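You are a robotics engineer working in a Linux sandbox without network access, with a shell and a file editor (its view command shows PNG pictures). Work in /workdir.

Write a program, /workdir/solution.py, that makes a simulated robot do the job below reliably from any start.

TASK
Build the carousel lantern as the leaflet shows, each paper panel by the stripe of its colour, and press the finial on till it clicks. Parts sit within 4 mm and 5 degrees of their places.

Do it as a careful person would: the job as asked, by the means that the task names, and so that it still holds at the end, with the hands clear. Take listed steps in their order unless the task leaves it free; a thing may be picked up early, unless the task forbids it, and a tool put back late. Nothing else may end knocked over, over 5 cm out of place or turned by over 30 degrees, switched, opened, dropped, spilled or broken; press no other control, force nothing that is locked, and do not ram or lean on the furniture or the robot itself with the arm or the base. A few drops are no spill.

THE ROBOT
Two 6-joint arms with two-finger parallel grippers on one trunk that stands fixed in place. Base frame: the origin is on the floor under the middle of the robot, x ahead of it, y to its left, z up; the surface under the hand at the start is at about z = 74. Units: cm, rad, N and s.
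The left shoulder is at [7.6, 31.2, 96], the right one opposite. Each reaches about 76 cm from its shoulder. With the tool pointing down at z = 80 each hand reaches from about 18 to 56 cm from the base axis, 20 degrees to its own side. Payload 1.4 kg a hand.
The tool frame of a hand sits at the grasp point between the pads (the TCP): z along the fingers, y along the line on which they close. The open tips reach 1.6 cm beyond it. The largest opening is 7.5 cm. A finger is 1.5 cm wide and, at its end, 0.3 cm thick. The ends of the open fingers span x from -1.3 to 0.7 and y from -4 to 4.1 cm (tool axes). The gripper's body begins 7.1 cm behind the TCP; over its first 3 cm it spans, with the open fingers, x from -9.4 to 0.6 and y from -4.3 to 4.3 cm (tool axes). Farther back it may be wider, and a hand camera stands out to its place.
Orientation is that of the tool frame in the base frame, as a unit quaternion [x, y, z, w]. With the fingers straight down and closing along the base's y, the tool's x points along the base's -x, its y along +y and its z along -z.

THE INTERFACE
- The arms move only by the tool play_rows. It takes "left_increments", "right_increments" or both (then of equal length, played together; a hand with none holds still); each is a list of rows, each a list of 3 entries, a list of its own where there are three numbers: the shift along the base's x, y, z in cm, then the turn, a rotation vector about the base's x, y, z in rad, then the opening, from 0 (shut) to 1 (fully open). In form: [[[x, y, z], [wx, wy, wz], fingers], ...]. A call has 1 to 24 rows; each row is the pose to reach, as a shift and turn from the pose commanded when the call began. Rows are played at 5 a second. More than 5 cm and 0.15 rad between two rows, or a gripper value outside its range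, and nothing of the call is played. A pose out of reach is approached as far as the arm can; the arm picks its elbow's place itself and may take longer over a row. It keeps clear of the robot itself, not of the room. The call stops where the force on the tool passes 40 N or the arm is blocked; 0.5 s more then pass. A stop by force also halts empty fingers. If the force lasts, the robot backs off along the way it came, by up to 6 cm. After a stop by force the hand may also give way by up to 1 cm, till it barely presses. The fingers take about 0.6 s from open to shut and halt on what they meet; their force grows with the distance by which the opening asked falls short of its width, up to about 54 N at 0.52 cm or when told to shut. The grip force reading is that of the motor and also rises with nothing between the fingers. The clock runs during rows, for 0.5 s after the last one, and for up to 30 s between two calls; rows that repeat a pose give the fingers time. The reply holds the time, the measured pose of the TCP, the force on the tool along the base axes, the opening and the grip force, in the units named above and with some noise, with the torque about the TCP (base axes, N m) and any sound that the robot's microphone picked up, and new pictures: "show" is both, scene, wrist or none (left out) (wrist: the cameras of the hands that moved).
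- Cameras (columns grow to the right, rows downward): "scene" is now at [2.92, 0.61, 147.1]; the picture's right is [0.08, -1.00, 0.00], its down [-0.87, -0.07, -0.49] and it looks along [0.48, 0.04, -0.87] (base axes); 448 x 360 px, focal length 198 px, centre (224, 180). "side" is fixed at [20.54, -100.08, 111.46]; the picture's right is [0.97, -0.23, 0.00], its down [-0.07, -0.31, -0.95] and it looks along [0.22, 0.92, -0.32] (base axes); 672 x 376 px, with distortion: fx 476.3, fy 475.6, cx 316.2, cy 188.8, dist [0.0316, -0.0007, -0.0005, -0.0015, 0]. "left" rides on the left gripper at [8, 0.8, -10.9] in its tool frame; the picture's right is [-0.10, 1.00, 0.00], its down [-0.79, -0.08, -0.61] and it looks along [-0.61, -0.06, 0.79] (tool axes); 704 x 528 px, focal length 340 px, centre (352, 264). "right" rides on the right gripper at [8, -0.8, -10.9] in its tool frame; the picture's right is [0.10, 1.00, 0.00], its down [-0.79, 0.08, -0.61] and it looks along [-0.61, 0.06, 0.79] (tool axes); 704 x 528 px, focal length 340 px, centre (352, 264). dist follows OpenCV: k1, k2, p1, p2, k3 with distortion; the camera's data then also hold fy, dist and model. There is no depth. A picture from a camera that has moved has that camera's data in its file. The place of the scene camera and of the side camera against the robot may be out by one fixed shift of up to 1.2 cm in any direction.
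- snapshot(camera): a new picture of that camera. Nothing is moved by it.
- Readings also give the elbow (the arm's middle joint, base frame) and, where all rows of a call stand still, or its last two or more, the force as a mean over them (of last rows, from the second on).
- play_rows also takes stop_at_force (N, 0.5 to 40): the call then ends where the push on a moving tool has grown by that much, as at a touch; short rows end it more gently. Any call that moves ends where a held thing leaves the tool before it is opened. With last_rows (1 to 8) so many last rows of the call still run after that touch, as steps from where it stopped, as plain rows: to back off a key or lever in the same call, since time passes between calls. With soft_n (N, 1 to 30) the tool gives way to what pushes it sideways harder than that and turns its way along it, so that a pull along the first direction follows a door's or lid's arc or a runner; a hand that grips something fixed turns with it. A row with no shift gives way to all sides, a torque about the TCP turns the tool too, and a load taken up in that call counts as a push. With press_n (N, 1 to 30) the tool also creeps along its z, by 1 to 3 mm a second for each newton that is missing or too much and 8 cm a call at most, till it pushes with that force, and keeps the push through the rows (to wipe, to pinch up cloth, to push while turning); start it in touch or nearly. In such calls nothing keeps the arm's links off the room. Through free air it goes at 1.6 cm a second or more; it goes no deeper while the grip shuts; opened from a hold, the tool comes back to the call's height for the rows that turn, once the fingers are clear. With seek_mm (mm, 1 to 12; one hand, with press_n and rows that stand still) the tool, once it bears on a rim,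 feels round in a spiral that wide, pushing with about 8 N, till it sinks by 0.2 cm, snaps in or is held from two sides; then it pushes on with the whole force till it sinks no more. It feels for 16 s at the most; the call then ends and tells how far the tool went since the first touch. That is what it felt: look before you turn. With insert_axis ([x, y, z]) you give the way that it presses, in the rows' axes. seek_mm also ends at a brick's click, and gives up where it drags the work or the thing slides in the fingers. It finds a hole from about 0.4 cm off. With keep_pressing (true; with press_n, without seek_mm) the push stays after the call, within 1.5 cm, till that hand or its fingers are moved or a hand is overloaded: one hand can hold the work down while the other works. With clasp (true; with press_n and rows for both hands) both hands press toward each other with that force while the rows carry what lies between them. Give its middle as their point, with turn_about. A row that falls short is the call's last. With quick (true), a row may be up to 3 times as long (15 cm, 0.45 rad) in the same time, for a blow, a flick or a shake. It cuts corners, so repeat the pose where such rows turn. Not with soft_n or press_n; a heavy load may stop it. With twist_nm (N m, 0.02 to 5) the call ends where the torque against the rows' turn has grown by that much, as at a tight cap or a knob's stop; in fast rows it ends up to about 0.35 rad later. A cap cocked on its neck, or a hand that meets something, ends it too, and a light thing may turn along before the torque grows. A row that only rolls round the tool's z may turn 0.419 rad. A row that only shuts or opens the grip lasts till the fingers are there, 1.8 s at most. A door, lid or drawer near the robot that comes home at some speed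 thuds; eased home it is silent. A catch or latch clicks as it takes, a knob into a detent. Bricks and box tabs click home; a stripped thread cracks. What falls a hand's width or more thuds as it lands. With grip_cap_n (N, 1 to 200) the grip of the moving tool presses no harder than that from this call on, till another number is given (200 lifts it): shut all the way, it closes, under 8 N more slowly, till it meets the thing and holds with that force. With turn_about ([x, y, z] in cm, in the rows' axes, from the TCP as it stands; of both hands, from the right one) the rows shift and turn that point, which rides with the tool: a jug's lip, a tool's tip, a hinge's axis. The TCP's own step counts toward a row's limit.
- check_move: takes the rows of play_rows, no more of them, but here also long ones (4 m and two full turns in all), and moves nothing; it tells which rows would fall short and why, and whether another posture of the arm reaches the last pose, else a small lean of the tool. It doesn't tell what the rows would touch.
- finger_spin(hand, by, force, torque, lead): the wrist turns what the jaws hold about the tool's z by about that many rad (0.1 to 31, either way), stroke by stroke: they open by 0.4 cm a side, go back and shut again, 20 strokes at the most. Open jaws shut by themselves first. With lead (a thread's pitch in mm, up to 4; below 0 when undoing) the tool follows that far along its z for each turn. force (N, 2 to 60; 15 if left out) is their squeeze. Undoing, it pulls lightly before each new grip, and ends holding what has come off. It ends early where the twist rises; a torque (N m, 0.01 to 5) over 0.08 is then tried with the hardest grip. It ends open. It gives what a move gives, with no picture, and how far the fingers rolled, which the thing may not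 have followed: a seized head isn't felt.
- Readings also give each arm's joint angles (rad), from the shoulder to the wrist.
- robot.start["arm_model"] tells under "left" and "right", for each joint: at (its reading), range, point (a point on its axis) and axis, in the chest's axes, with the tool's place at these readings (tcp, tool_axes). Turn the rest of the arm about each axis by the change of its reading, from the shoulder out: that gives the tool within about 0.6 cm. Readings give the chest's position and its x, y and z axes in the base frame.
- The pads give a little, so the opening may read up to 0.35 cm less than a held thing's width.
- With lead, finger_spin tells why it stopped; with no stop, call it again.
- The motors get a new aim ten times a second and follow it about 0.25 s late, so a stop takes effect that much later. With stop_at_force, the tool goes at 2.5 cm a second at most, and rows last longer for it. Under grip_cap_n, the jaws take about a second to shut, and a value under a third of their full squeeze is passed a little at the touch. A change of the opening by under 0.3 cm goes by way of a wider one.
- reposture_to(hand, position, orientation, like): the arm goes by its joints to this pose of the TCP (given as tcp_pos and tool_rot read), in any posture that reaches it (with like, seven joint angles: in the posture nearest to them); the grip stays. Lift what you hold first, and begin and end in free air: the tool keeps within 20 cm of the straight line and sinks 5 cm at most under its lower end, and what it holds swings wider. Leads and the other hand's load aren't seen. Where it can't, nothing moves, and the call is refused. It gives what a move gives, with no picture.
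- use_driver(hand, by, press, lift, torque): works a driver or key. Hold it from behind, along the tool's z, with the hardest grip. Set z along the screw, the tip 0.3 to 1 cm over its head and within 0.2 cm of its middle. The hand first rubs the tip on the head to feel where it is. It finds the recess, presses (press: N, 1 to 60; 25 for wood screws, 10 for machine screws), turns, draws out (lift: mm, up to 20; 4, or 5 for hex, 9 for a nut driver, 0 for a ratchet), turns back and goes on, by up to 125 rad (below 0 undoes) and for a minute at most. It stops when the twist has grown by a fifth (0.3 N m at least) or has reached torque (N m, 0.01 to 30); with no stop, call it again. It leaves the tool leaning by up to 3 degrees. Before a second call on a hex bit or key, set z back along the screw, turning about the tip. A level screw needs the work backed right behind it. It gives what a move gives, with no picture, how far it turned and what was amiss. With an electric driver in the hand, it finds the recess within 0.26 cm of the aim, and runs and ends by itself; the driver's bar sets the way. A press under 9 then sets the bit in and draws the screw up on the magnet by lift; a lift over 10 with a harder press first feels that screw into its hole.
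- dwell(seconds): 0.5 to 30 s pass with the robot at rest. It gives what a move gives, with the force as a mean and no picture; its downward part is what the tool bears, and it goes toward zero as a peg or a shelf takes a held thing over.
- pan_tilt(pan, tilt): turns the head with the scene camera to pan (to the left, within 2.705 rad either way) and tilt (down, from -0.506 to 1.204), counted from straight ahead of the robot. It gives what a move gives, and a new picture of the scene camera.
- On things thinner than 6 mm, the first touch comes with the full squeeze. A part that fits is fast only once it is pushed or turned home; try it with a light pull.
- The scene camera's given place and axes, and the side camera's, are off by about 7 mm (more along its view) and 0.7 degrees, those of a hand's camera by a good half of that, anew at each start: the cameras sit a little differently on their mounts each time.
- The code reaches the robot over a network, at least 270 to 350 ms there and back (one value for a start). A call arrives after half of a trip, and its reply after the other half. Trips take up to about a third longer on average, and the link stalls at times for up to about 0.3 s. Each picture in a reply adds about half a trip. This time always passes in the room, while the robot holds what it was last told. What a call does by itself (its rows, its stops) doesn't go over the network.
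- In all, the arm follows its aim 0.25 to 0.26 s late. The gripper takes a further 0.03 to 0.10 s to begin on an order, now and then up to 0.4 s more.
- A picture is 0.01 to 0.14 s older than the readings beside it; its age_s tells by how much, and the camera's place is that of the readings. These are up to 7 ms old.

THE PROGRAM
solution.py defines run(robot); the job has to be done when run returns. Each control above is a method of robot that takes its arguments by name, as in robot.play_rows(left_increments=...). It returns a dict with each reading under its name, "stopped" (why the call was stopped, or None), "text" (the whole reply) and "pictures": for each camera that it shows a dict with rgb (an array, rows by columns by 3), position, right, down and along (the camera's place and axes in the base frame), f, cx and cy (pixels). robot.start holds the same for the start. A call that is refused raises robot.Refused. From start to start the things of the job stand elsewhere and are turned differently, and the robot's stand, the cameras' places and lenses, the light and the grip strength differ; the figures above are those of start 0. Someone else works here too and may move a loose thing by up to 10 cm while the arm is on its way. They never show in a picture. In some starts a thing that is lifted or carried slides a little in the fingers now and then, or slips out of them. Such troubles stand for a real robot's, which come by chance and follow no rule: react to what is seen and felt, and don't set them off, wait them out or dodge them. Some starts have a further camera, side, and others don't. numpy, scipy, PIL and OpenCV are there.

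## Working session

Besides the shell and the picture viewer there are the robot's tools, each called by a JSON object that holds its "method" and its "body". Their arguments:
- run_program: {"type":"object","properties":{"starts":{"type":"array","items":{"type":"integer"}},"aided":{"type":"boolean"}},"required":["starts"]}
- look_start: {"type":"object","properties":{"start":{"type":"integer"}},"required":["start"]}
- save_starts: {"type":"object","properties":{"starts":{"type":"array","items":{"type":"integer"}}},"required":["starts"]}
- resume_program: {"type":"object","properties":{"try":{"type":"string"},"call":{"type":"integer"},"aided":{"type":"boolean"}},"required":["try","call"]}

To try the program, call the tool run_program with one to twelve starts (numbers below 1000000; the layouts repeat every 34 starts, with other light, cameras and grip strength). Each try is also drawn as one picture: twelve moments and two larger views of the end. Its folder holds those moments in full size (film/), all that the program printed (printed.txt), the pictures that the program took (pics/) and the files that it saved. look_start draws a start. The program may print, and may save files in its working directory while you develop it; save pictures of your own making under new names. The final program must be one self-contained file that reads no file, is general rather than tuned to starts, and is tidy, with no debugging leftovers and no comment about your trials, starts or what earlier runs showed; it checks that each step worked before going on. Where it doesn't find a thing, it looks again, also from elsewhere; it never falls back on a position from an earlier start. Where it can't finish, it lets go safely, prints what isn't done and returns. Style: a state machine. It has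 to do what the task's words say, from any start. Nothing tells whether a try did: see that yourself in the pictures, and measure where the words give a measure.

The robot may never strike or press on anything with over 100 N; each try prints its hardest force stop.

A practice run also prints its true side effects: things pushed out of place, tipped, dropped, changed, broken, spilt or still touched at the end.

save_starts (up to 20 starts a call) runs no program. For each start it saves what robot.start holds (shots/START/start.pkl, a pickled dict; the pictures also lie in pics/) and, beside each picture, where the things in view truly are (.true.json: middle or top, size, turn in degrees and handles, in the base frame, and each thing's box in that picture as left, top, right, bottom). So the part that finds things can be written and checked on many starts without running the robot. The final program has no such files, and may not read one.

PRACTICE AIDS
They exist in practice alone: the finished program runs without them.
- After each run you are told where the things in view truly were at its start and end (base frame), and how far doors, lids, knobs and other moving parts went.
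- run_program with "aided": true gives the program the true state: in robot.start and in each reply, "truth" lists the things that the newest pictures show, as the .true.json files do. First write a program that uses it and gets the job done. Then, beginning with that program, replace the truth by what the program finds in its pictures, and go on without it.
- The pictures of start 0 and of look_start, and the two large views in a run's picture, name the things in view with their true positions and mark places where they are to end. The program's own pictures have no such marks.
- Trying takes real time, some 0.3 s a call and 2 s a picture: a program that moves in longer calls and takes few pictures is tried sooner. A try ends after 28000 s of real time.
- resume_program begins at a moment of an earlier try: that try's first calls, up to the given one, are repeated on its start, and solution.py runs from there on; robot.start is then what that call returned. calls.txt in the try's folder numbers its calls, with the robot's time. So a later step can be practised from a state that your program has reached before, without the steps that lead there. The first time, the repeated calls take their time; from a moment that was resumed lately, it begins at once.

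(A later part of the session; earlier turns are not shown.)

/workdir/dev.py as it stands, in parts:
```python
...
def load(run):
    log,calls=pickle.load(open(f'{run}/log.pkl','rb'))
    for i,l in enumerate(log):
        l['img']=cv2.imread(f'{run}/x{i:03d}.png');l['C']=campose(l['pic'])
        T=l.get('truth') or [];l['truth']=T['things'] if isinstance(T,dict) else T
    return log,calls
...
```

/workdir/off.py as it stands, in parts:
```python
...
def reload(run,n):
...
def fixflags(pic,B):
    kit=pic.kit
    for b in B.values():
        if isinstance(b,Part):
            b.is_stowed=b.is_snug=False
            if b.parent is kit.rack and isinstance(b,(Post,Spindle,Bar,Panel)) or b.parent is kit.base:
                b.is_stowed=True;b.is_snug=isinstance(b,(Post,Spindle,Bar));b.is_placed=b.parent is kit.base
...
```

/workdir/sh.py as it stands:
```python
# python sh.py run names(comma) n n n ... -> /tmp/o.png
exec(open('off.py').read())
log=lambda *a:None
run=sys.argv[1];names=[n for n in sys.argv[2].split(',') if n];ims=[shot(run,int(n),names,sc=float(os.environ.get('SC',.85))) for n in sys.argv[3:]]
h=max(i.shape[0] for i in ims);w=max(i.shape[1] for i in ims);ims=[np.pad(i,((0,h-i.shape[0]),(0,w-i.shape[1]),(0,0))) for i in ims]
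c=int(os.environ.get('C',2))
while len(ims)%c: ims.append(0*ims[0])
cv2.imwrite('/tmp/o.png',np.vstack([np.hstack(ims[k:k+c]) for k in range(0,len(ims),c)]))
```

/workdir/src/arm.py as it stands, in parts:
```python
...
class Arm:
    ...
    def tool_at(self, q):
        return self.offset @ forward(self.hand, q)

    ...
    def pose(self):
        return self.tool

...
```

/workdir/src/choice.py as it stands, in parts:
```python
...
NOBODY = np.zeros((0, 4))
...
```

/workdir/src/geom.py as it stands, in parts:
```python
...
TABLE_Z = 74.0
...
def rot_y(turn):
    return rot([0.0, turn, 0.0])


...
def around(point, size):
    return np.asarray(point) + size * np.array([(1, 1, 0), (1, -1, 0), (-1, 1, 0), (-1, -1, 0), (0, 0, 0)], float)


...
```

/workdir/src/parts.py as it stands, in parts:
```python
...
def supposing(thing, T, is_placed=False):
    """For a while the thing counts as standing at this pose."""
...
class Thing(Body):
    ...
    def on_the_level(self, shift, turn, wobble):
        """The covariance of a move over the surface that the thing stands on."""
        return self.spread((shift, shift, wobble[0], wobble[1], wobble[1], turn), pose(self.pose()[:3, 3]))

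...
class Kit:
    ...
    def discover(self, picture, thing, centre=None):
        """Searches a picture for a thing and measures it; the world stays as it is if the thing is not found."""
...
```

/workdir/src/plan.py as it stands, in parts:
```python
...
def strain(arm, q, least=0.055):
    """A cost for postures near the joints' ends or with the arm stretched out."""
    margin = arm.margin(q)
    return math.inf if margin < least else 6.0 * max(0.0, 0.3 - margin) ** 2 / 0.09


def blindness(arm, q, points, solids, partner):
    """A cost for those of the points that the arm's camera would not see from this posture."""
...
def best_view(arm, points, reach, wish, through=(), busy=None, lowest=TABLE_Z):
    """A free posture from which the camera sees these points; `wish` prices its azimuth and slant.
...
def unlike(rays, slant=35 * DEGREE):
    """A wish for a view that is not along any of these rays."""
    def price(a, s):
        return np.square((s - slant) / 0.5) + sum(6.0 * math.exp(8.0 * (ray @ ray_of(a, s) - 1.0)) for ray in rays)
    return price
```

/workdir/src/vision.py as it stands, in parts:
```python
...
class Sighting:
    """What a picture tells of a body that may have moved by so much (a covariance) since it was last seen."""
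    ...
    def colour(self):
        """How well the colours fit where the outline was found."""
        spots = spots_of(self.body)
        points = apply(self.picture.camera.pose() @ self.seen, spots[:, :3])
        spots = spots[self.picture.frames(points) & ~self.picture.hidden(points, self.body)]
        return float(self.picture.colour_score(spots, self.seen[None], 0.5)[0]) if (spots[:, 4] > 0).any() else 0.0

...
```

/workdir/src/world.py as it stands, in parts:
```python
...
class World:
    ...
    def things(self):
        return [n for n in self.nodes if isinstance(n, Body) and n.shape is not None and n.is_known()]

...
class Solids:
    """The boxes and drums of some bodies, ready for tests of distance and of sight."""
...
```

```bash
cd /workdir && python - <<'E'
import json,glob
for s in (14,):
    for f in glob.glob(f'shots/{s}/pics/*.true.json')[:4]:
        d=json.load(open(f));d=d if isinstance(d,list) else d.get('things',d)
        print(f,[(t.get('name'),t.get('middle'),t.get('box')) for t in d if 'light' in t.get('name','')])
E
grep "FOUND tea\|find tea\|SKIP\|CHECK tea" runs/017_start48/log.txt | head -30; ls runs | grep "start14$\|start48$\|start82$\|start116$"
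```

```text
shots/14/pics/000_side.true.json [('tea light', None, [267, 156, 272, 164]), ('tea light', None, [228, 206, 245, 221])]
shots/14/pics/000_scene.true.json [('tea light', None, None), ('tea light', None, [228, 237, 237, 248])]
shots/14/pics/000_right.true.json [('tea light', None, None), ('tea light', None, [437, 187, 476, 225])]
shots/14/pics/000_left.true.json [('tea light', None, None), ('tea light', None, [0, 240, 13, 268])]
  29     FOUND tea light 1 0.99 -0.23 False mm[345.5 52.4 740.0] deg[0.0 0.0 -0.2]
  48     FOUND tea light 1 0.87 -0.11 True mm[345.3 54.0 740.0] deg[0.0 0.0 1.4]
  80 find tea light 2 [59.  36.  76.5]
  96 find tea light 2 [47.  36.  76.5]
 108 find tea light 2 [71.  15.  75.7]
 119 find tea light 2 [62.  27.  75.7]
 125 find tea light 2 [71.   9.  75.7]
 134 find tea light 2 [47.  30.  76.5]
 141 find tea light 2 [44.  45.  76.5]
 147 find tea light 2 [59.  18.  76.5]
 154 find tea light 2 [47.  57.  75.7]
 168 find tea light 2 [71.   3.  75.7]
 181 find tea light 2 [71.  -6.  75.7]
 193 find tea light 2 [56.  57.  75.7]
 204 find tea light 2 [41.  57.  75.7]
 249 find tea light 2 [ 47.4 -53.4  74.9]
 260 find tea light 2 [59.  36.  76.5]
 277     FOUND tea light 2 0.98 -0.22 False mm[610.5 362.5 740.6] deg[3.5 25.6 0.0]
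 292     FOUND tea light 2 0.92 -0.16 True mm[612.0 358.7 740.6] deg[1.7 22.7 0.0]
 363 == CHECK tea light 1 cpu 118.41
 363 >> CHECK tea light 1 True mm[-1.1 0.2 0.3] deg[0.2 -0.1 -0.0]
 491     FOUND tea light 2 0.96 -0.20 False mm[614.3 378.9 740.0] deg[0.0 0.0 -0.1]
 495 find tea light 2 [61.4 37.9 74.9]
 507     FOUND tea light 2 0.91 -0.15 True mm[614.1 379.4 740.0] deg[0.0 -0.0 1.2]
 582 == CHECK tea light 2 cpu 164.05
 582 >> CHECK tea light 2 True mm[1.2 -0.1 0.0] deg[0.3 -0.0 -0.0]
014_start14
017_start48
021_start48
```

View /workdir/runs/021_start48/film.png

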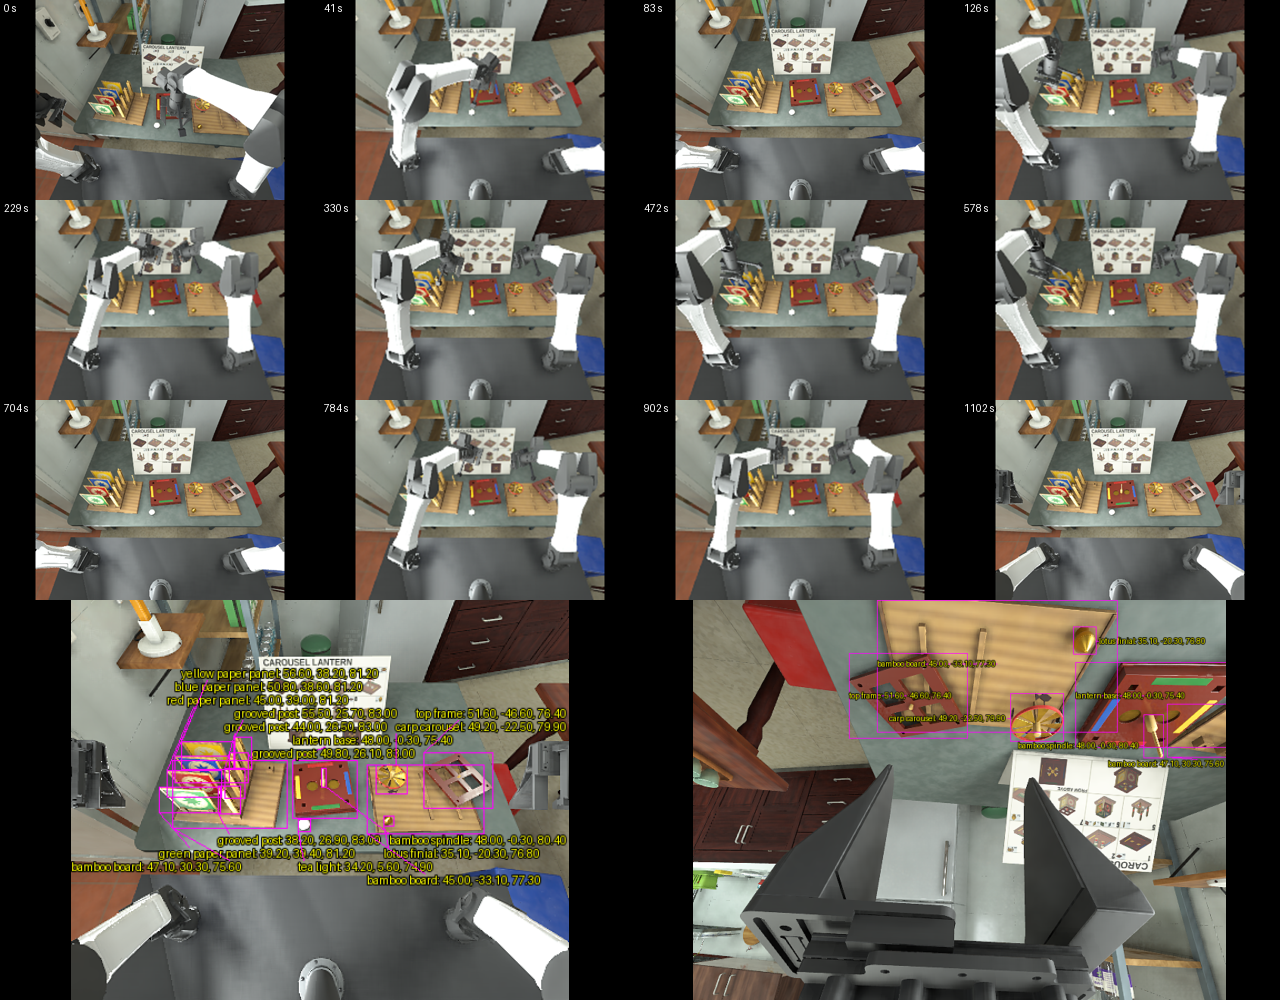

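```bash
cd /workdir && export OMP_NUM_THREADS=1 OPENBLAS_NUM_THREADS=1 && SC=.62 C=3 python sh.py 021_48 "" 11 13 27 29 36 42 74 78 82 && cp /tmp/o.png /tmp/o1.png; grep -n "PIC\|find tea" runs/017_start48/log.txt | sed -n 8,52p | awk '{printf "%s | ", $0}' | cut -c1-2500; cat src/plan.py
```

```text
111:  69   PIC 8 left call 32 | 126:  80   PIC 9 scene call 38 | 129:  80 find tea light 2 [59.  36.  76.5] | 131:  96   PIC 10 left call 42 | 136:  96 find tea light 2 [47.  36.  76.5] | 138: 108   PIC 11 left call 45 | 143: 108 find tea light 2 [71.  15.  75.7] | 145: 119   PIC 12 left call 48 | 149: 119 find tea light 2 [62.  27.  75.7] | 151: 125   PIC 13 left call 51 | 157: 125 find tea light 2 [71.   9.  75.7] | 159: 134   PIC 14 left call 54 | 163: 134 find tea light 2 [47.  30.  76.5] | 165: 141   PIC 15 left call 57 | 174: 141 find tea light 2 [44.  45.  76.5] | 176: 147   PIC 16 left call 60 | 183: 147 find tea light 2 [59.  18.  76.5] | 185: 154   PIC 17 left call 63 | 191: 154 find tea light 2 [47.  57.  75.7] | 193: 168   PIC 18 left call 67 | 197: 168 find tea light 2 [71.   3.  75.7] | 199: 181   PIC 19 left call 71 | 204: 181 find tea light 2 [71.  -6.  75.7] | 206: 193   PIC 20 right call 75 | 212: 193 find tea light 2 [56.  57.  75.7] | 214: 204   PIC 21 left call 78 | 218: 204 find tea light 2 [41.  57.  75.7] | 220: 214   PIC 22 left call 81 | 230: 219   PIC 23 right call 84 | 241: 223   PIC 24 right call 87 | 252: 230   PIC 25 right call 90 | 268: 249   PIC 26 scene call 98 | 271: 249 find tea light 2 [ 47.4 -53.4  74.9] | 273: 260   PIC 27 right call 101 | 277: 260 find tea light 2 [59.  36.  76.5] | 279: 277   PIC 28 left call 106 | 286: 292   PIC 29 left call 110 | 295: 306   PIC 30 right call 114 | 299: 308   PIC 31 right call 116 | 301: 311   PIC 32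 right call 118 | 305: 315   PIC 33 right call 120 | 307: 317   PIC 34 right call 122 | 313: 321   PIC 35 right call 125 | 315: 323   PIC 36 right call 127 | 319: 345   PIC 37 left call 131 | 


# ---------------------------------------------------------------- keeping clear of things

SAFE, TIGHT = 1.3, 0.65      # the room that a free way leaves: as a rule, and where there is no more
BACK_OFF = 4.0


def backed_off(tool, by=BACK_OFF):
    return tool @ pose((0, 0, -by))


def shape_balls(shape):
    """Balls that roughly fill a shape's solids."""
    rows = []
    for *centre, hx, hy, hz, is_round in shape.solids:
        half = np.array([hx, hy, hz])
        radius = max(half.min(), 0.2)
        spans = np.maximum(half - radius, 0.0)
        steps = [np.linspace(-s, s, int(math.ceil(2 * s / max(1.4 * radius, 1.2) - 0.01)) + 1) for s in spans]
        points = np.array(list(itertools.product(*steps)))
        if is_round:
            points[:, :2] *= np.minimum(1.0, spans[0] / (np.hypot(*points[:, :2].T) + 1e-9))[:, None]
        rows.append(np.column_stack([points + centre, np.full(len(points), radius)]))
    return np.vstack(rows)


def balls_gap(a, b):
    return float((cdist(a[:, :3], b[:, :3]) - a[:, 3:] - b[:, 3]).min(initial=99.0))


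class Room:
    """The room that one arm has, with a given opening of its grip and what it carries."""

    def __init__(self, arm, opening=None, load=None, ignore=(), partner=None):
        self.arm = arm
        things = [b for b in arm.world.things() if not any(b.rides_on(node) for node in (arm, *ignore))]
        self.solids = Solids([(b.shape, b.pose()) for b in things])
        self.local = arm.hand_balls(arm.opening if opening is None else opening)
        self.local[:, 3] += np.clip(-0.07 * self.local[:, 2], 0.0, 0.5)
        if load is not None:
            self.local = np.vstack([self.local, moved_balls(load[1], shape_balls(load[0]))])
        second = arm.rig.other(arm)
        self.partner = second.balls() if partner is None else partner
        self.least_margin = min(0.01, arm.margin(arm.joints) - 0.005)
        self.barred = [(q, min(1.0, 0.2 * self.span(q, arm.joints) - SAFE)) for q, theirs in arm.barred
                       if theirs is None or (len(self.partner) and self.span(theirs, second.joints) < 8.0)]

    @classmethod
    def now(cls, arm, **options):
        return cls(arm, load=None if arm.held is None else (arm.held.shape, arm.held.local), **options)

    def gap(self, q):
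        if self.arm.margin(q) < self.least_margin:
            return -9.0
        balls = self.arm.balls(q, self.local)
        return min(self.solids.gap(balls), balls_gap(balls, self.partner) - 1.2,
                   *(0.2 * self.span(q, barred) - size for barred, size in self.barred))

    def gap_at(self, *tools):
        return min(self.gap(self.arm.joints_for(T)) for T in tools)

    def way_out(self, tool):
        """A pose straight behind this one where the hand has room, or as much as it gets."""
        best, best_gap = backed_off(tool), -8.0
        for by in np.arange(BACK_OFF, 13.0):
            gap = self.gap_at(backed_off(tool, by))
            if gap > best_gap + 0.15:
                best, best_gap = backed_off(tool, by), gap
            if gap > SAFE + 0.2 or gap < best_gap - 0.3:
                break
        return best

    @staticmethod
    def span(a, b):
        """At most how far anything on the arm travels between two postures."""
        return float(np.linalg.norm((b - a) * [55, 55, 50, 36, 30, 16]))

    def is_free(self, a, b, need):
        length, done = self.span(a, b), 0.0
        while done < length:
            q = a + (b - a) * done / length
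            gap = self.gap(q)
            if gap < need(q):
                return False
            done += max(1.0, gap - 0.5)
        return True

    def route(self, start, goal, room):
        """Postures to go by in straight joint moves that leave this room (two random trees that meet), or None."""
        ends = [(q, min(self.gap(q), room)) for q in (start, goal)]

        def need(q):
            spans = [(self.span(q, end), gap) for end, gap in ends]
            return min([room] + [min(max(gap, 0.0) + 0.04 * span, gap + 0.2 * room * span) - 0.2 for span, gap in spans])

        if self.is_free(start, goal, need):
            return [start, goal]
        trees = [[[start]], [[goal]]]
        for attempt in range(500):
            grown, waiting = trees[attempt % 2], trees[1 - attempt % 2]
            if attempt < 6:
                branch = grown[0]
                T = self.arm.tool_at(branch[0])
                q = self.arm.joints_for(shifted(T, (5 * UP, -6 * T[:3, 2], 10 * UP)[attempt // 2]))
            else:
                branch = grown[RANDOM.integers(len(grown))]
                q = branch[-1] + RANDOM.normal(size=6) * [0.2, 0.2, 0.25, 0.3, 0.25, 0.4] * RANDOM.uniform(0.2, 1.3)
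            if self.gap(q) > ends[attempt % 2][1] and self.is_free(branch[-1], q, need):
                grown.append(branch + [q])
                for far in sorted(waiting, key=lambda b: self.span(b[-1], q))[:3]:
                    if self.is_free(q, far[-1], need):
                        way = grown[-1] + far[::-1]
                        return self.shortened(way[::-1] if attempt % 2 else way, need)
        return None

    def shortened(self, way, need):
        for _ in range(3):
            k = 1
            while k < len(way) - 1:
                nearer = (way[k - 1] + 2 * way[k] + way[k + 1]) / 4
                if self.is_free(way[k - 1], way[k + 1], need):
                    del way[k]
                    continue
                if self.is_free(way[k - 1], nearer, need) and self.is_free(nearer, way[k + 1], need):
                    way[k] = nearer
                k += 1
        return way

    def paced(self, way):
        """A point for each row along a route: slower near things, at corners and at the ends."""
        path = []
        for a, b in zip(way, way[1:]):
            A, B = self.arm.tool_at(a), self.arm.tool_at(b)
            length = max(distance(A, B), 0.6 * self.span(a, b), 32 * angle(A, B), 1e-3)
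            done = 0.0
            while done < length:
                room = self.gap(a + (b - a) * done / length)
                done += min(4.3, 1.2 + 1.2 * max(room, 0.0), 1.5 + done, 0.8 + 0.55 * (length - done))
                path.append(a + (b - a) * min(done / length, 1.0))
        return path


def ray_of(azimuth, slant):
    return np.array([math.sin(slant) * math.cos(azimuth), math.sin(slant) * math.sin(azimuth), -math.cos(slant)])


def viewpoint(hand, target, reach, azimuth, slant, offside, swivel):
    """The tool pose whose camera sees the target from this far, this much below and beside the fingers' direction."""
    R = down(azimuth + swivel, slant - offside)
    return pose(target - reach * ray_of(azimuth, slant) - R @ camera_mount(hand)[:3, 3], R)


def strain(arm, q, least=0.055):
    """A cost for postures near the joints' ends or with the arm stretched out."""
    margin = arm.margin(q)
    return math.inf if margin < least else 6.0 * max(0.0, 0.3 - margin) ** 2 / 0.09


def blindness(arm, q, points, solids, partner):
    """A cost for those of the points that the arm's camera would not see from this posture."""
    camera = arm.tool_at(q) @ arm.camera.local
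    seen, eye = apply(inv(camera), points), camera[:3, 3]
    balls = np.vstack([arm.balls(q), partner])
    balls = balls[np.linalg.norm(balls[:, :3] - eye, axis=1) > balls[:, 3] + 2.5]
    unframed = (np.abs(seen[:, :2]) > seen[:, 2:] * [0.95, 0.7]).any(1)
    return float(np.mean(12 * (unframed | balls_hide(balls, points, eye, 0.4) | solids.hide(points, eye, 0.0)) + 8 * unframed))


def views(arm, target, reach, wish, swivels):
    """Postures that turn the camera to a target, each with its cost, the cheapest first."""
    options = []
    for azimuth, slant in itertools.product(np.arange(-180, 180, 15) * DEGREE, np.arange(12, 85, 9) * DEGREE):
        price = wish(azimuth, slant)
        for scale, offside, swivel in itertools.product((0.85, 1.0, 1.2, 1.45, 1.8), (8, 22, 36), swivels * int(price < 12)):
            q = arm.joints_for(viewpoint(arm.hand, target, scale * reach, azimuth, slant, offside * DEGREE, swivel))
            cost = price + strain(arm, q) + 3 * abs(math.log(scale)) + 2.0 * abs(swivel)
            if cost < math.inf:
                options.append((cost + 0.01 * Room.span(q, arm.joints), q))
    return sorted(options, key=lambda option: option[0])


def best_view(arm, points, reach, wish, through=(), busy=None, lowest=TABLE_Z):
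    """A free posture from which the camera sees these points; `wish` prices its azimuth and slant.

    The other arm may be `busy` in more balls than it fills now.
    """
    room = Room.now(arm, partner=None if busy is None else busy + [0, 0, 0, 1.2])
    solids = Solids([(b.shape, b.pose()) for b in arm.world.things() if b not in through])
    best, least = None, math.inf
    for swivels in ([0.0], [-0.5, 0.5], [-0.9, 0.9]):
        for cost, q in views(arm, points.mean(0), reach, wish, swivels) if least > 5.0 else ():
            if cost >= least:
                break
            if arm.tool_at(q)[2, 3] > lowest and room.gap(q) > SAFE + 0.4:
                cost += blindness(arm, q, points, solids, room.partner if busy is None else busy)
                if cost < least:
                    best, least = q, cost
    return best


def liking(azimuth=None, slant=45 * DEGREE, weight=1.0):
    """A wish for views from about this direction."""
    def price(a, s):
        off = 0.0 if azimuth is None else wrap(a - azimuth)
        return weight * (np.square(off / 0.5) + np.square((s - slant) / 0.3))
    return price


def across(bearing):
    """A wish for a low view at right angles to a bearing; of two as good, chance picks one."""
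    whim = RANDOM.uniform(0.0, 2 * math.pi)

    def price(a, s):
        return 4.0 * math.cos(a - bearing) ** 2 + np.square((s - 60 * DEGREE) / 0.3) + 0.3 * math.cos(3 * a + whim)
    return price


def unlike(rays, slant=35 * DEGREE):
    """A wish for a view that is not along any of these rays."""
    def price(a, s):
        return np.square((s - slant) / 0.5) + sum(6.0 * math.exp(8.0 * (ray @ ray_of(a, s) - 1.0)) for ray in rays)
    return price
```

View /tmp/o1.png

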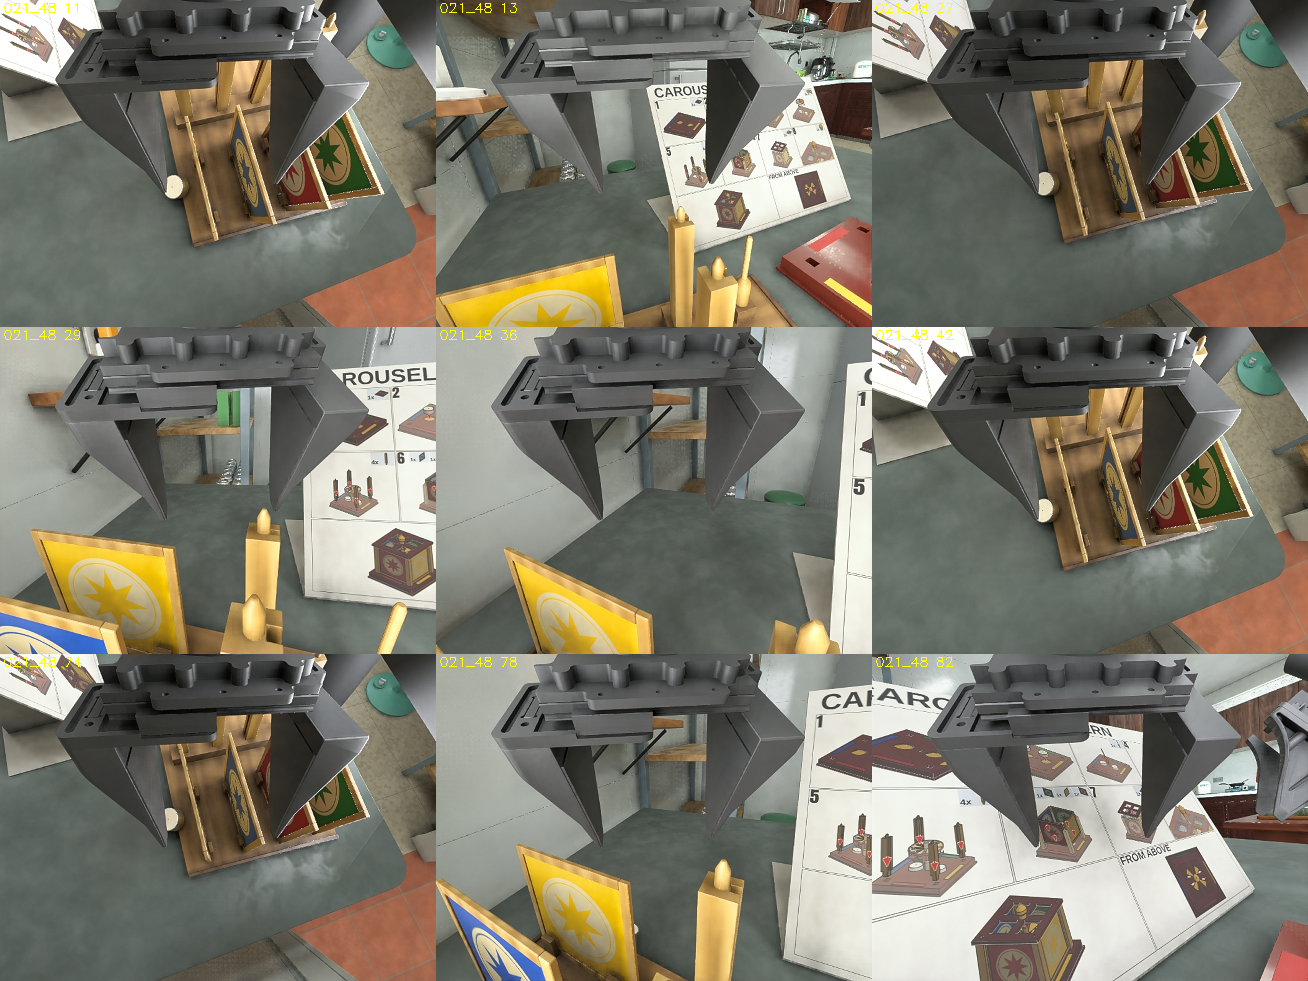

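```bash
cd /workdir && cat src/vision.py
```

```text
# ---------------------------------------------------------------- pictures

def tone_match(hsv, tone):
    """How well (0 to 1) colours fit tones, given as rows of TONE_TABLE."""
    off = np.abs((hsv[..., 0] - tone[..., 0] + 180.0) % 360.0 - 180.0)
    fit = np.minimum((tone[..., 1] - off) / 6.0,
                     np.minimum(hsv[..., 1] - tone[..., 2], hsv[..., 2] - tone[..., 4]) / 0.1)
    fit = np.minimum(fit, np.minimum(tone[..., 3] - hsv[..., 1], tone[..., 5] - hsv[..., 2]) / 0.1)
    return np.clip(fit + 0.5, 0.0, 1.0)


def open_ended(table):
    table = table.copy()
    table[:, [2, 4]] -= table[:, [2, 4]] <= 0.0
    table[:, [3, 5]] += table[:, [3, 5]] >= 1.0
    return table


TONE_LIMITS = open_ended(TONE_TABLE)
LEAST_OUTLINE, SEARCH_REACH = 45.0, 40.0      # pixels
SURPRISE = 25.0                               # the misfit beyond which a thing counts as moved
FAIR_FIT, GOOD_FIT, FINE_FIT = 0.4, 0.62, 0.72      # shares of an outline that lie on edges of the picture
SEAMED = TONE_NAMES.index("gold")             # an edge with this tone on both sides is only a seam
NEAREST = 6.5                                 # nearer edges are not used


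def gilt_rim(inner, outer):
    """How well (0 to 1) the colours on the two sides of an edge fit the rim of a gilt piece, which mirrors the room."""
    richer = np.clip((inner[..., 1] - outer[..., 1] - 0.08) / 0.15, 0.0, 1.0)
    return richer * tone_match(inner, TONE_LIMITS[TONE_NAMES.index("dull gold")])


def sample(image, uv, border=0.0):
    uv = uv.astype(np.float32)
    return cv2.remap(image, uv[..., 0], uv[..., 1], cv2.INTER_LINEAR, borderValue=border)


def camera_pose(data):
    axes = np.array([data["right"], data["down"], data["along"]], float).T
    return pose(data["position"], Rotation.from_matrix(axes).as_matrix())


class Picture:
    """A picture, and the finding and measuring of things in it."""

    def __init__(self, world, camera, data, grey_part):
        self.world, self.camera = world, camera
        self.focal, self.centre = data["f"], np.array([data["cx"] - 0.5, data["cy"] - 0.5])
        rgb = np.asarray(data["rgb"], np.float32) / 255.0
        self.size = np.array(rgb.shape[1::-1])
        grey = self.project(apply(inv(camera.pose()), grey_part))
        cast = np.median(sample(rgb, np.clip(grey, 1, self.size - 2)[None])[0], 0) + 0.02
        burnt = np.clip((rgb.min(2, keepdims=True) - 0.85) / 0.1, 0.0, 1.0)
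        self.rgb = rgb * (burnt + (1 - burnt) * np.clip(cast[1] / cast, 0.87, 1.15) ** 0.8).astype(np.float32)
        self.hsv = cv2.cvtColor(self.rgb, cv2.COLOR_RGB2HSV)
        self.maps = {}

    def project(self, points):
        return points[..., :2] / np.maximum(points[..., 2:], 0.5) * self.focal + self.centre

    def inside(self, uv, border=4):
        return ((uv > border) & (uv < self.size - 1 - border)).all(-1)

    def tone_map(self, tone, blur):
        key = (tone, round(blur, 1))
        if key not in self.maps:
            if (tone, 0) not in self.maps:
                self.maps[tone, 0] = tone_match(self.hsv, TONE_LIMITS[tone])
            self.maps[key] = cv2.GaussianBlur(self.maps[tone, 0], (0, 0), max(blur, 0.3))
        return self.maps[key]

    def hidden(self, points, body):
        """Which of these points the arms hide, or things other than this body and its riders."""
        eye = self.camera.pose()[:3, 3]
        others = Solids([(b.shape, b.pose()) for b in self.world.things() if not b.rides_on(body) and b not in body.floors])
        balls = np.vstack([arm.balls() for arm in self.world.arms])
        balls = balls[np.linalg.norm(balls[:, :3] - eye, axis=1) > balls[:, 3] + 2.5]
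        return others.hide(points, eye, 0.04) | balls_hide(balls, points, eye, 0.15)

    def frames(self, points):
        seen = apply(inv(self.camera.pose()), points)
        return self.inside(self.project(seen), 10) & (seen[:, 2] > 6.0)

    def overlooks(self, points):
        """Which of these points are near enough, and seen steeply enough, to tell a small part there."""
        rays = self.camera.pose()[:3, 3] - points
        length = np.linalg.norm(rays, axis=-1)
        return (length < 46.0) & (rays[..., 2] > 0.42 * length)

    # ---- the search by colour

    def colour_score(self, spots, poses, blur):
        """For many poses of a body in the camera's frame: how well its spots' colours fit (up to 1)."""
        score = np.zeros(len(poses))
        for k in range(0, len(poses), 10000):
            some = poses[k:k + 10000].astype(np.float32)
            uv = self.project(spots[:, :3].astype(np.float32) @ some[:, :3, :3].transpose(0, 2, 1) + some[:, None, :3, 3])
            for tone in np.unique(spots[:, 3]).astype(int):
                alike = spots[:, 3] == tone
                score[k:k + 10000] += sample(self.tone_map(tone, blur), uv[:, alike], 0.1) @ spots[alike, 4]
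        return score / np.maximum(spots[:, 4], 0.0).sum()

    def likeliest(self, body, poses, step, is_possible, count=4):
        """The few possible poses, some steps apart, at which the colours fit best and the body would be in sight."""
        seen, spots = inv(self.camera.pose()) @ poses, spots_of(body)
        own = spots[spots[:, 4] > 0, :3]
        middles = seen[:, :3, :3] @ own.mean(0) + seen[:, :3, 3]
        framed = self.inside(self.project(middles)) & (middles[:, 2] > 6.0)
        if not framed.any():
            return []
        poses, middles, found = poses[framed], middles[framed], []
        score = self.colour_score(spots, seen[framed], min(0.3 * step * self.focal / np.median(middles[:, 2]), 5.0))
        for _ in range(60):
            k = score.argmax()
            if len(found) == count or score[k] < 0.25:
                break
            is_fit = is_possible(poses[k]) and self.hidden(apply(poses[k], own), body).mean() < 0.7
            found += [(float(score[k]), poses[k])] * bool(is_fit)
            score[np.linalg.norm(middles - middles[k], axis=1) < 2.0 * is_fit + 1.1 * step] = 0.0
        return found

    def colour_fit(self, spots, seen, doubt):
        """The best fit by colour near a pose in the camera's frame, and its score."""
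        root = np.linalg.cholesky(doubt)
        g = np.eye(3)[:2] @ seen[:3, :3] * self.focal / max(seen[2, 3], 5.0)
        rows = np.vstack([np.hstack([np.tile(v, (len(spots), 1)), np.cross(spots[:, :3], v)]) for v in g]) @ root
        spread = rows.T @ rows / len(rows)
        width = max(math.sqrt(np.trace(spread)) / 2, 1.0)
        tries = RANDOM.normal(size=(1500, 6)) * 1.3
        while True:
            twists = tries @ root.T
            poses = np.tile(np.eye(4), (len(tries), 1, 1))
            poses[:, :3, :3] = Rotation.from_rotvec(twists[:, 3:]).as_matrix()
            poses[:, :3, 3] = twists[:, :3] + np.cross(twists[:, 3:], twists[:, :3]) / 2
            poses = seen @ poses
            score = self.colour_score(spots, poses, min(width / 2, 6.0) if width > 1.0 else 0.5)
            order = np.argsort(0.004 * np.square(tries).sum(1) - score)
            if width <= 1.0:
                return poses[order[0]], float(score[order[0]])
            width /= 1.4
            jitter = np.linalg.cholesky(np.linalg.inv(4 * np.eye(6) + 3 * spread / width ** 2))
            tries = np.repeat(tries[order[:25]], 24, 0) + RANDOM.normal(size=(600, 6)) @ jitter.T

    # ---- the measuring by edges

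    def outline(self, body, seen):
        """The edge points of a body and its snug riders that are in sight when it has this pose in the camera's frame."""
        eye, family, edges = inv(seen)[:3, 3], body.family(), []
        for k, (member, T) in enumerate(family):
            if member is body or member.is_snug:
                own = member.shape.edges(apply(inv(T), eye))
                edges.append(np.hstack([apply(T, own[:, :3]), own[:, 3:6] @ T[:3, :3].T, own[:, 6:9] @ T[:3, :3].T,
                                        own[:, 9:] + [0, 300 * k]]))
        edges = np.vstack(edges)
        edges = edges[~Solids([(member.shape, T) for member, T in family]).hide(edges[:, :3], eye, -0.015)]
        points, whole = apply(seen, edges[:, :3]), np.linalg.norm(edges[:, 3:6], axis=1).sum()
        edges = edges[self.inside(self.project(points)) & (np.linalg.norm(points, axis=1) > NEAREST) & (points[:, 2] > 3.0)]
        edges = edges[~self.hidden(apply(self.camera.pose() @ seen, edges[:, :3]), body)]
        return Outline(self, edges, seen, np.linalg.norm(edges[:, 3:6], axis=1).sum() / max(whole, 1e-6))

    def fit(self, body, prior, doubt):
        """The body's pose in the camera's frame by its edges, with the outline there; None if it is out of sight."""
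        seen, search = prior, doubt
        outline = self.outline(body, seen)
        if outline.length() < LEAST_OUTLINE:
            return None
        if outline.spread(search) > SEARCH_REACH / 3:
            spots = spots_of(body)
            spots = spots[~self.hidden(apply(self.camera.pose() @ prior, spots[:, :3]), body)]
            if np.maximum(spots[:, 4], 0.0).sum() > 3.0:
                seen = self.colour_fit(spots, seen, doubt)[0]
                search = np.linalg.inv(np.linalg.inv(doubt) + outline.stiffness() / 3.0 ** 2)
                outline = self.outline(body, seen)
        for _ in range(2):
            if outline.length() >= LEAST_OUTLINE and outline.spread(search) > 1.0:
                seen = seen @ screw(outline.best_shift(search, SEARCH_REACH))
                search = np.linalg.inv(np.linalg.inv(search) + outline.stiffness() / 1.0 ** 2)
                outline = self.outline(body, seen)
        if outline.length() < LEAST_OUTLINE:
            return None
        firmness = np.linalg.inv(doubt)
        for width in (1.6, 1.2, 0.9, 0.7):
            information, pull, _ = outline.match(width)
            seen = seen @ screw(np.linalg.solve(information + firmness, pull + firmness @ unscrew(inv(seen) @ prior)))
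            outline = Outline(self, outline.edges, seen, outline.share)
        return seen, outline

    def locate(self, body):
        """Measures a body where it is thought to be, give or take its leeway, and updates the world with it.

        Gives True if it is there, False if it is not, and None where too little of it is in sight.
        """
        near, far = body.leeway()
        sighting = Sighting(self, body, near)
        if sighting.seen is None:
            return None
        if sighting.is_telling and (sighting.found < GOOD_FIT or sighting.has_moved):
            wider = Sighting(self, body, near + far)
            better = 1.1 if wider.far < 4.5 else 2.0
            if wider.is_telling and wider.found > FINE_FIT and wider.matched > better * sighting.matched:
                sighting = wider
        self.last = (sighting.found, sighting.surprise, sighting.matched / max(sighting.found, 0.01), sighting.share, sighting.far)  #D
        if not sighting.is_telling and (sighting.has_moved or sighting.found < GOOD_FIT):
            return None
        if sighting.found < (GOOD_FIT if sighting.has_moved else FAIR_FIT):
            return False
        sighting.take_in(sighting.has_moved)
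        return True


def spots_of(body):
    """The coloured spots of a body and its riders."""
    return np.vstack([np.hstack([apply(T, member.shape.spots[:, :3]), member.shape.spots[:, 3:]])
                      for member, T in body.family()])


class Sighting:
    """What a picture tells of a body that may have moved by so much (a covariance) since it was last seen."""

    def __init__(self, picture, body, leeway):
        self.picture, self.body, self.leeway = picture, body, leeway
        self.seen, self.found, self.far, self.is_telling = None, 0.0, 0.0, False
        prior = inv(picture.camera.pose()) @ body.pose()
        doubt = body.world.doubt(picture.camera, body)
        fit = picture.fit(body, prior, doubt + leeway)
        if fit is not None:
            self.seen, outline = fit
            self.outline = outline
            information, pull, self.found = outline.match(0.7)
            self.information, self.pull = body.trust * information, body.trust * pull
            told = self.information @ unscrew(inv(prior) @ self.seen) + self.pull
            step = np.linalg.solve(self.information + np.linalg.inv(doubt + leeway), told)
            surprise = told @ (step - np.linalg.solve(self.information + np.linalg.inv(doubt), told))
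            self.has_moved, self.matched = surprise > SURPRISE, self.found * outline.length()
            self.far = math.sqrt(step @ np.linalg.solve(doubt + leeway, step))      # in standard deviations
            self.is_telling = outline.length() > LEAST_OUTLINE * (1.5 if outline.share > 0.3 else 11.0)
            self.surprise, self.share = surprise, outline.share  #D

    def colour(self):
        """How well the colours fit where the outline was found."""
        spots = spots_of(self.body)
        points = apply(self.picture.camera.pose() @ self.seen, spots[:, :3])
        spots = spots[self.picture.frames(points) & ~self.picture.hidden(points, self.body)]
        return float(self.picture.colour_score(spots, self.seen[None], 0.5)[0]) if (spots[:, 4] > 0).any() else 0.0

    def take_in(self, has_moved):
        world, slots = self.body.world, self.body.slots
        if has_moved:
            world.covariance[slots, slots] += self.leeway
        world.measure(self.picture.camera, self.body, self.seen, self.information, self.pull)


class Outline:
    """Edge points as a picture shows them, and how they would move with the body."""

    def __init__(self, picture, edges, seen, share):
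        self.picture, self.edges, self.share = picture, edges, share      # share: how much of the body is in sight
        R, points = seen[:3, :3], apply(seen, edges[:, :3])
        self.uv = picture.project(points)
        along = (picture.project(points + 0.01 * edges[:, 3:6] @ R.T) - self.uv) * 100.0
        self.step = np.linalg.norm(along, axis=1) + 1e-9
        self.along = along / self.step[:, None]
        self.normal = self.along[:, ::-1] * [-1.0, 1.0]
        inward = picture.project(points + 0.01 * edges[:, 6:9] @ R.T) - self.uv
        self.normal *= np.where((inward * self.normal).sum(1) < 0.0, -1.0, 1.0)[:, None]
        tilt = -(self.normal * points[:, :2]).sum(1) / points[:, 2]
        g = np.column_stack([self.normal, tilt]) @ R * (picture.focal / points[:, 2:])
        self.rows = np.hstack([g, np.cross(edges[:, :3], g)])
        self.scale = picture.focal / points[:, 2]
        self.flaw = np.square(0.012 * self.scale)      # the shape's own error, in square pixels
        self.number = np.unique(edges[:, 10], return_inverse=True)[1]
        self.weight = np.minimum(self.step, 5.0) / np.maximum(self.crowd(), 1.0) ** 3

    def crowd(self):
        """More than 1 for points that lie too near to another edge to be told from it."""
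        crowd = np.ones(len(self.uv))
        if len(self.uv):
            i, j = cKDTree(self.uv).query_pairs(5.0, output_type="ndarray").T
            close = ((self.number[i] != self.number[j]) & (np.abs((self.along[i] * self.along[j]).sum(1)) > 0.9)
                     & (np.abs(((self.uv[i] - self.uv[j]) * self.normal[i]).sum(1)) < 2.2))
            crowd[i[close]] = crowd[j[close]] = 2.0
        return crowd

    def length(self):
        return float(self.weight.sum())

    def stands_out(self):
        """The share of the outline that looks like the rim of a gilt piece."""
        inner, outer = (sample(self.picture.hsv, np.rint(self.uv + by * self.normal)[None])[0]
                        for by in (0.27 * self.scale[:, None], -3.0))
        return float(self.weight @ gilt_rim(inner, outer)) / self.length()

    def stiffness(self):
        return (self.rows.T * self.weight) @ self.rows / self.length()

    def spread(self, doubt):
        return math.sqrt(np.percentile(((self.rows @ doubt) * self.rows).sum(1), 90))

    def profiles(self, reach, step, some=slice(None)):
        """Across each edge point: offsets, the contrast there, and how much it looks like this edge."""
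        pad = int(round(2.0 / step))
        count = int(math.ceil(reach / step))
        offsets = np.arange(-count - pad, count + pad + 1) * step
        uv = self.uv[some, None] + offsets[:, None] * self.normal[some, None]
        colours = sum(sample(self.picture.rgb, uv + shift * self.along[some, None]) for shift in (-1.2, 0, 1.2)) / 3
        rise = colours[:, pad + 1:len(offsets) - pad + 1] - colours[:, pad - 1:-pad - 1]
        contrast = np.linalg.norm(rise, axis=2) / (2 * step) * self.picture.inside(uv[:, pad:-pad], 1)
        tones, hsv = self.edges[some, 9, None].astype(int), cv2.cvtColor(colours, cv2.COLOR_RGB2HSV)
        fits = tone_match(hsv, TONE_LIMITS[tones])
        tone = 0.3 + 0.7 * fits[:, 2 * pad:]
        if (tones == SEAMED).any():
            gilt = np.maximum(tone * (1.0 - 0.7 * fits[:, :-2 * pad]), gilt_rim(hsv[:, 2 * pad:], hsv[:, :-2 * pad]))
            tone = np.where(tones == SEAMED, gilt, tone)
        peak = contrast >= cv2.dilate(contrast, np.ones((1, 3), np.uint8))
        self.blind = (colours.min((1, 2)) > 0.85) | (colours.max((1, 2)) < 0.07)
        return offsets[pad:-pad], contrast, peak * contrast / (contrast + 0.03) * tone

    def best_shift(self, doubt, reach):
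        """The twist within this doubt that lays the outline best on the picture's edges."""
        some = np.unique(np.searchsorted(np.cumsum(self.weight), (np.arange(220) + 0.5) * self.length() / 220))
        root = np.linalg.cholesky(doubt)
        rows = self.rows[some] @ root
        width = min(self.spread(doubt), reach / 3)
        offsets, _, likeness = self.profiles(3.5 * width + 2.0, 1.0, some)
        likeness = np.square(likeness).astype(np.float32)
        spread = rows.T @ rows / len(rows)
        tries = np.vstack([np.zeros(6), RANDOM.normal(size=(2500, 6)) * 1.2])
        width = max(width / 2.5, 0.8)
        while True:
            span = int(2 * width) + 1
            padded = np.pad(likeness, ((0, 0), (span, span)))
            table = np.max([padded[:, k:k + len(offsets)] * math.exp(-0.5 * ((k - span) / width) ** 2)
                            for k in range(2 * span + 1)], 0)
            at = np.clip(np.rint(tries @ rows.T - offsets[0]).astype(int), 0, len(offsets) - 1)
            score = table[np.arange(len(rows)), at].mean(1) - 0.004 * np.square(tries).sum(1)
            best = tries[np.argsort(-score)[:30]]
            if width <= 0.6:
                return root @ best[0]
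            width /= 1.35
            jitter = np.linalg.cholesky(np.linalg.inv(4 * np.eye(6) + 2 * spread / width ** 2))
            tries = np.vstack([best, np.repeat(best, 25, 0) + RANDOM.normal(size=(750, 6)) @ jitter.T])

    def match(self, width):
        """What the nearest edges in the picture tell of the pose, and the share of points that have one."""
        offsets, contrast, likeness = self.profiles(2.5 * width + 0.5, 0.5)
        at = (likeness * np.exp(-0.5 * (offsets / (1.5 * width)) ** 2))[:, 1:-1].argmax(1) + 1
        k = np.arange(len(at))
        a, b, c = contrast[k, at - 1], contrast[k, at], contrast[k, at + 1]
        self.miss = offsets[at] + np.clip(0.25 * (a - c) / np.minimum(a - 2 * b + c, -1e-6), -0.3, 0.3)
        self.sure = np.clip((likeness[k, at] - 0.1) / 0.3, 0.0, 1.0)
        weight = self.weight * self.sure / (1 + (self.miss / (0.6 * width)) ** 2) ** 2 / (4.0 * (0.35 ** 2 + self.flaw))
        rows = np.column_stack([self.rows, self.miss])
        shared = np.zeros((self.number.max() + 1, 7))
        np.add.at(shared, self.number, rows * weight[:, None])
        common = 0.25 ** 2 + np.bincount(self.number, self.flaw) / np.bincount(self.number)
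        total = (rows.T * weight) @ rows - (shared.T / (np.bincount(self.number, weight) + 1 / common)) @ shared
        hits = self.sure * (np.abs(self.miss) < 0.9)
        found = float(self.weight @ hits / (self.weight @ (1 - 0.7 * self.blind * (1 - hits))))
        return total[:6, :6], total[:6, 6], found
```

```bash
cd /workdir && export OMP_NUM_THREADS=1 OPENBLAS_NUM_THREADS=1 && cat > t30.py <<'E'
exec(open('off.py').read())
for n in (11,27,42,74):
    pic,B=reload('021_48',n);fixflags(pic,B);kit=pic.kit;l=B['tea light 2']
    print('pic',n,pic.camera.pose()[:3,3],pic.camera.pose()[:3,2],B['left'].joints)
    print(kit.discover(pic,l))
    T=pose((61.1,36.0,74.06),rot_y(0.4))
    with supposing(l,T):
        s=Sighting(pic,l,l.on_the_level(.8,.12,l.on_edge));print('  at truth',s.found,s.is_telling,s.found and s.colour())
arm=B['left']
log=lambda *a:None
for p in ((59,36,76.5),(62,33,75.7),(62,36,75.7),(65,36,75.7),(62,30,75.7),(62,39,75.7)):
    pts=around(np.array(p,float),1.8);t=time.time()
    q=best_view(arm,pts,22.3,unlike([]),[l],lowest=TABLE_Z+10)
    solids=Solids([(b.shape,b.pose()) for b in arm.world.things()])
    C=arm.tool_at(q)@arm.camera.local
    print(p,C[:3,3],blindness(arm,q,pts,solids,NOBODY),strain(arm,q),round(time.time()-t,1))
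E
python t30.py
```

```text
pic 11 [ 57.368  42.405 108.312] [-0.114 -0.218 -0.969] [-0.014  0.825  0.935  1.295  0.402 -1.815]
   0     guess tea light 2 [(0.39, 82.0, 19.0), (0.3, 42.0, 51.0), (0.3, 47.0, 49.0), (0.29, 28.0, 39.0)]
False
  at truth 0.9121109862009696 True 0.23787493482232094
pic 27 [ 57.255  42.39  108.563] [-0.109 -0.214 -0.971] [-0.009  0.812  0.954  1.285  0.406 -1.82 ]
   0     guess tea light 2 [(0.25, 29.0, 38.0)]
False
  at truth 0.9924222857293128 False 0.18122267463982838
pic 42 [ 57.495  42.433 108.359] [-0.116 -0.214 -0.97 ] [-0.007  0.825  0.941  1.29   0.403 -1.824]
   0     guess tea light 2 [(0.36, 82.0, 19.0), (0.28, 47.0, 49.0)]
False
  at truth 0.9929991272832874 False 0.2573675327003002
pic 74 [ 57.398  45.415 108.597] [-0.105 -0.212 -0.972] [ 0.055  0.816  0.953  1.253  0.399 -1.887]
   0     guess tea light 2 [(0.31, 83.0, 20.0)]
False
  at truth 1.0 False 0.2743897708132863
(59, 36, 76.5) [ 57.42   42.429 108.461] 2.4 0.2343390123040126 5.7
(62, 33, 75.7) [47.107 24.599 96.708] 2.4 0.0 0.9
(62, 36, 75.7) [49.788 24.031 96.708] 2.4 0.11889294672974406 1.0
(65, 36, 75.7) [50.107 27.599 96.708] 2.4 0.4457380335180493 0.9
(62, 30, 75.7) [45.44  25.74  96.708] 2.4 0.0 1.0
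(62, 39, 75.7) [ 53.786  24.862 104.027] 0.0 0.1669448232271901 4.6
```

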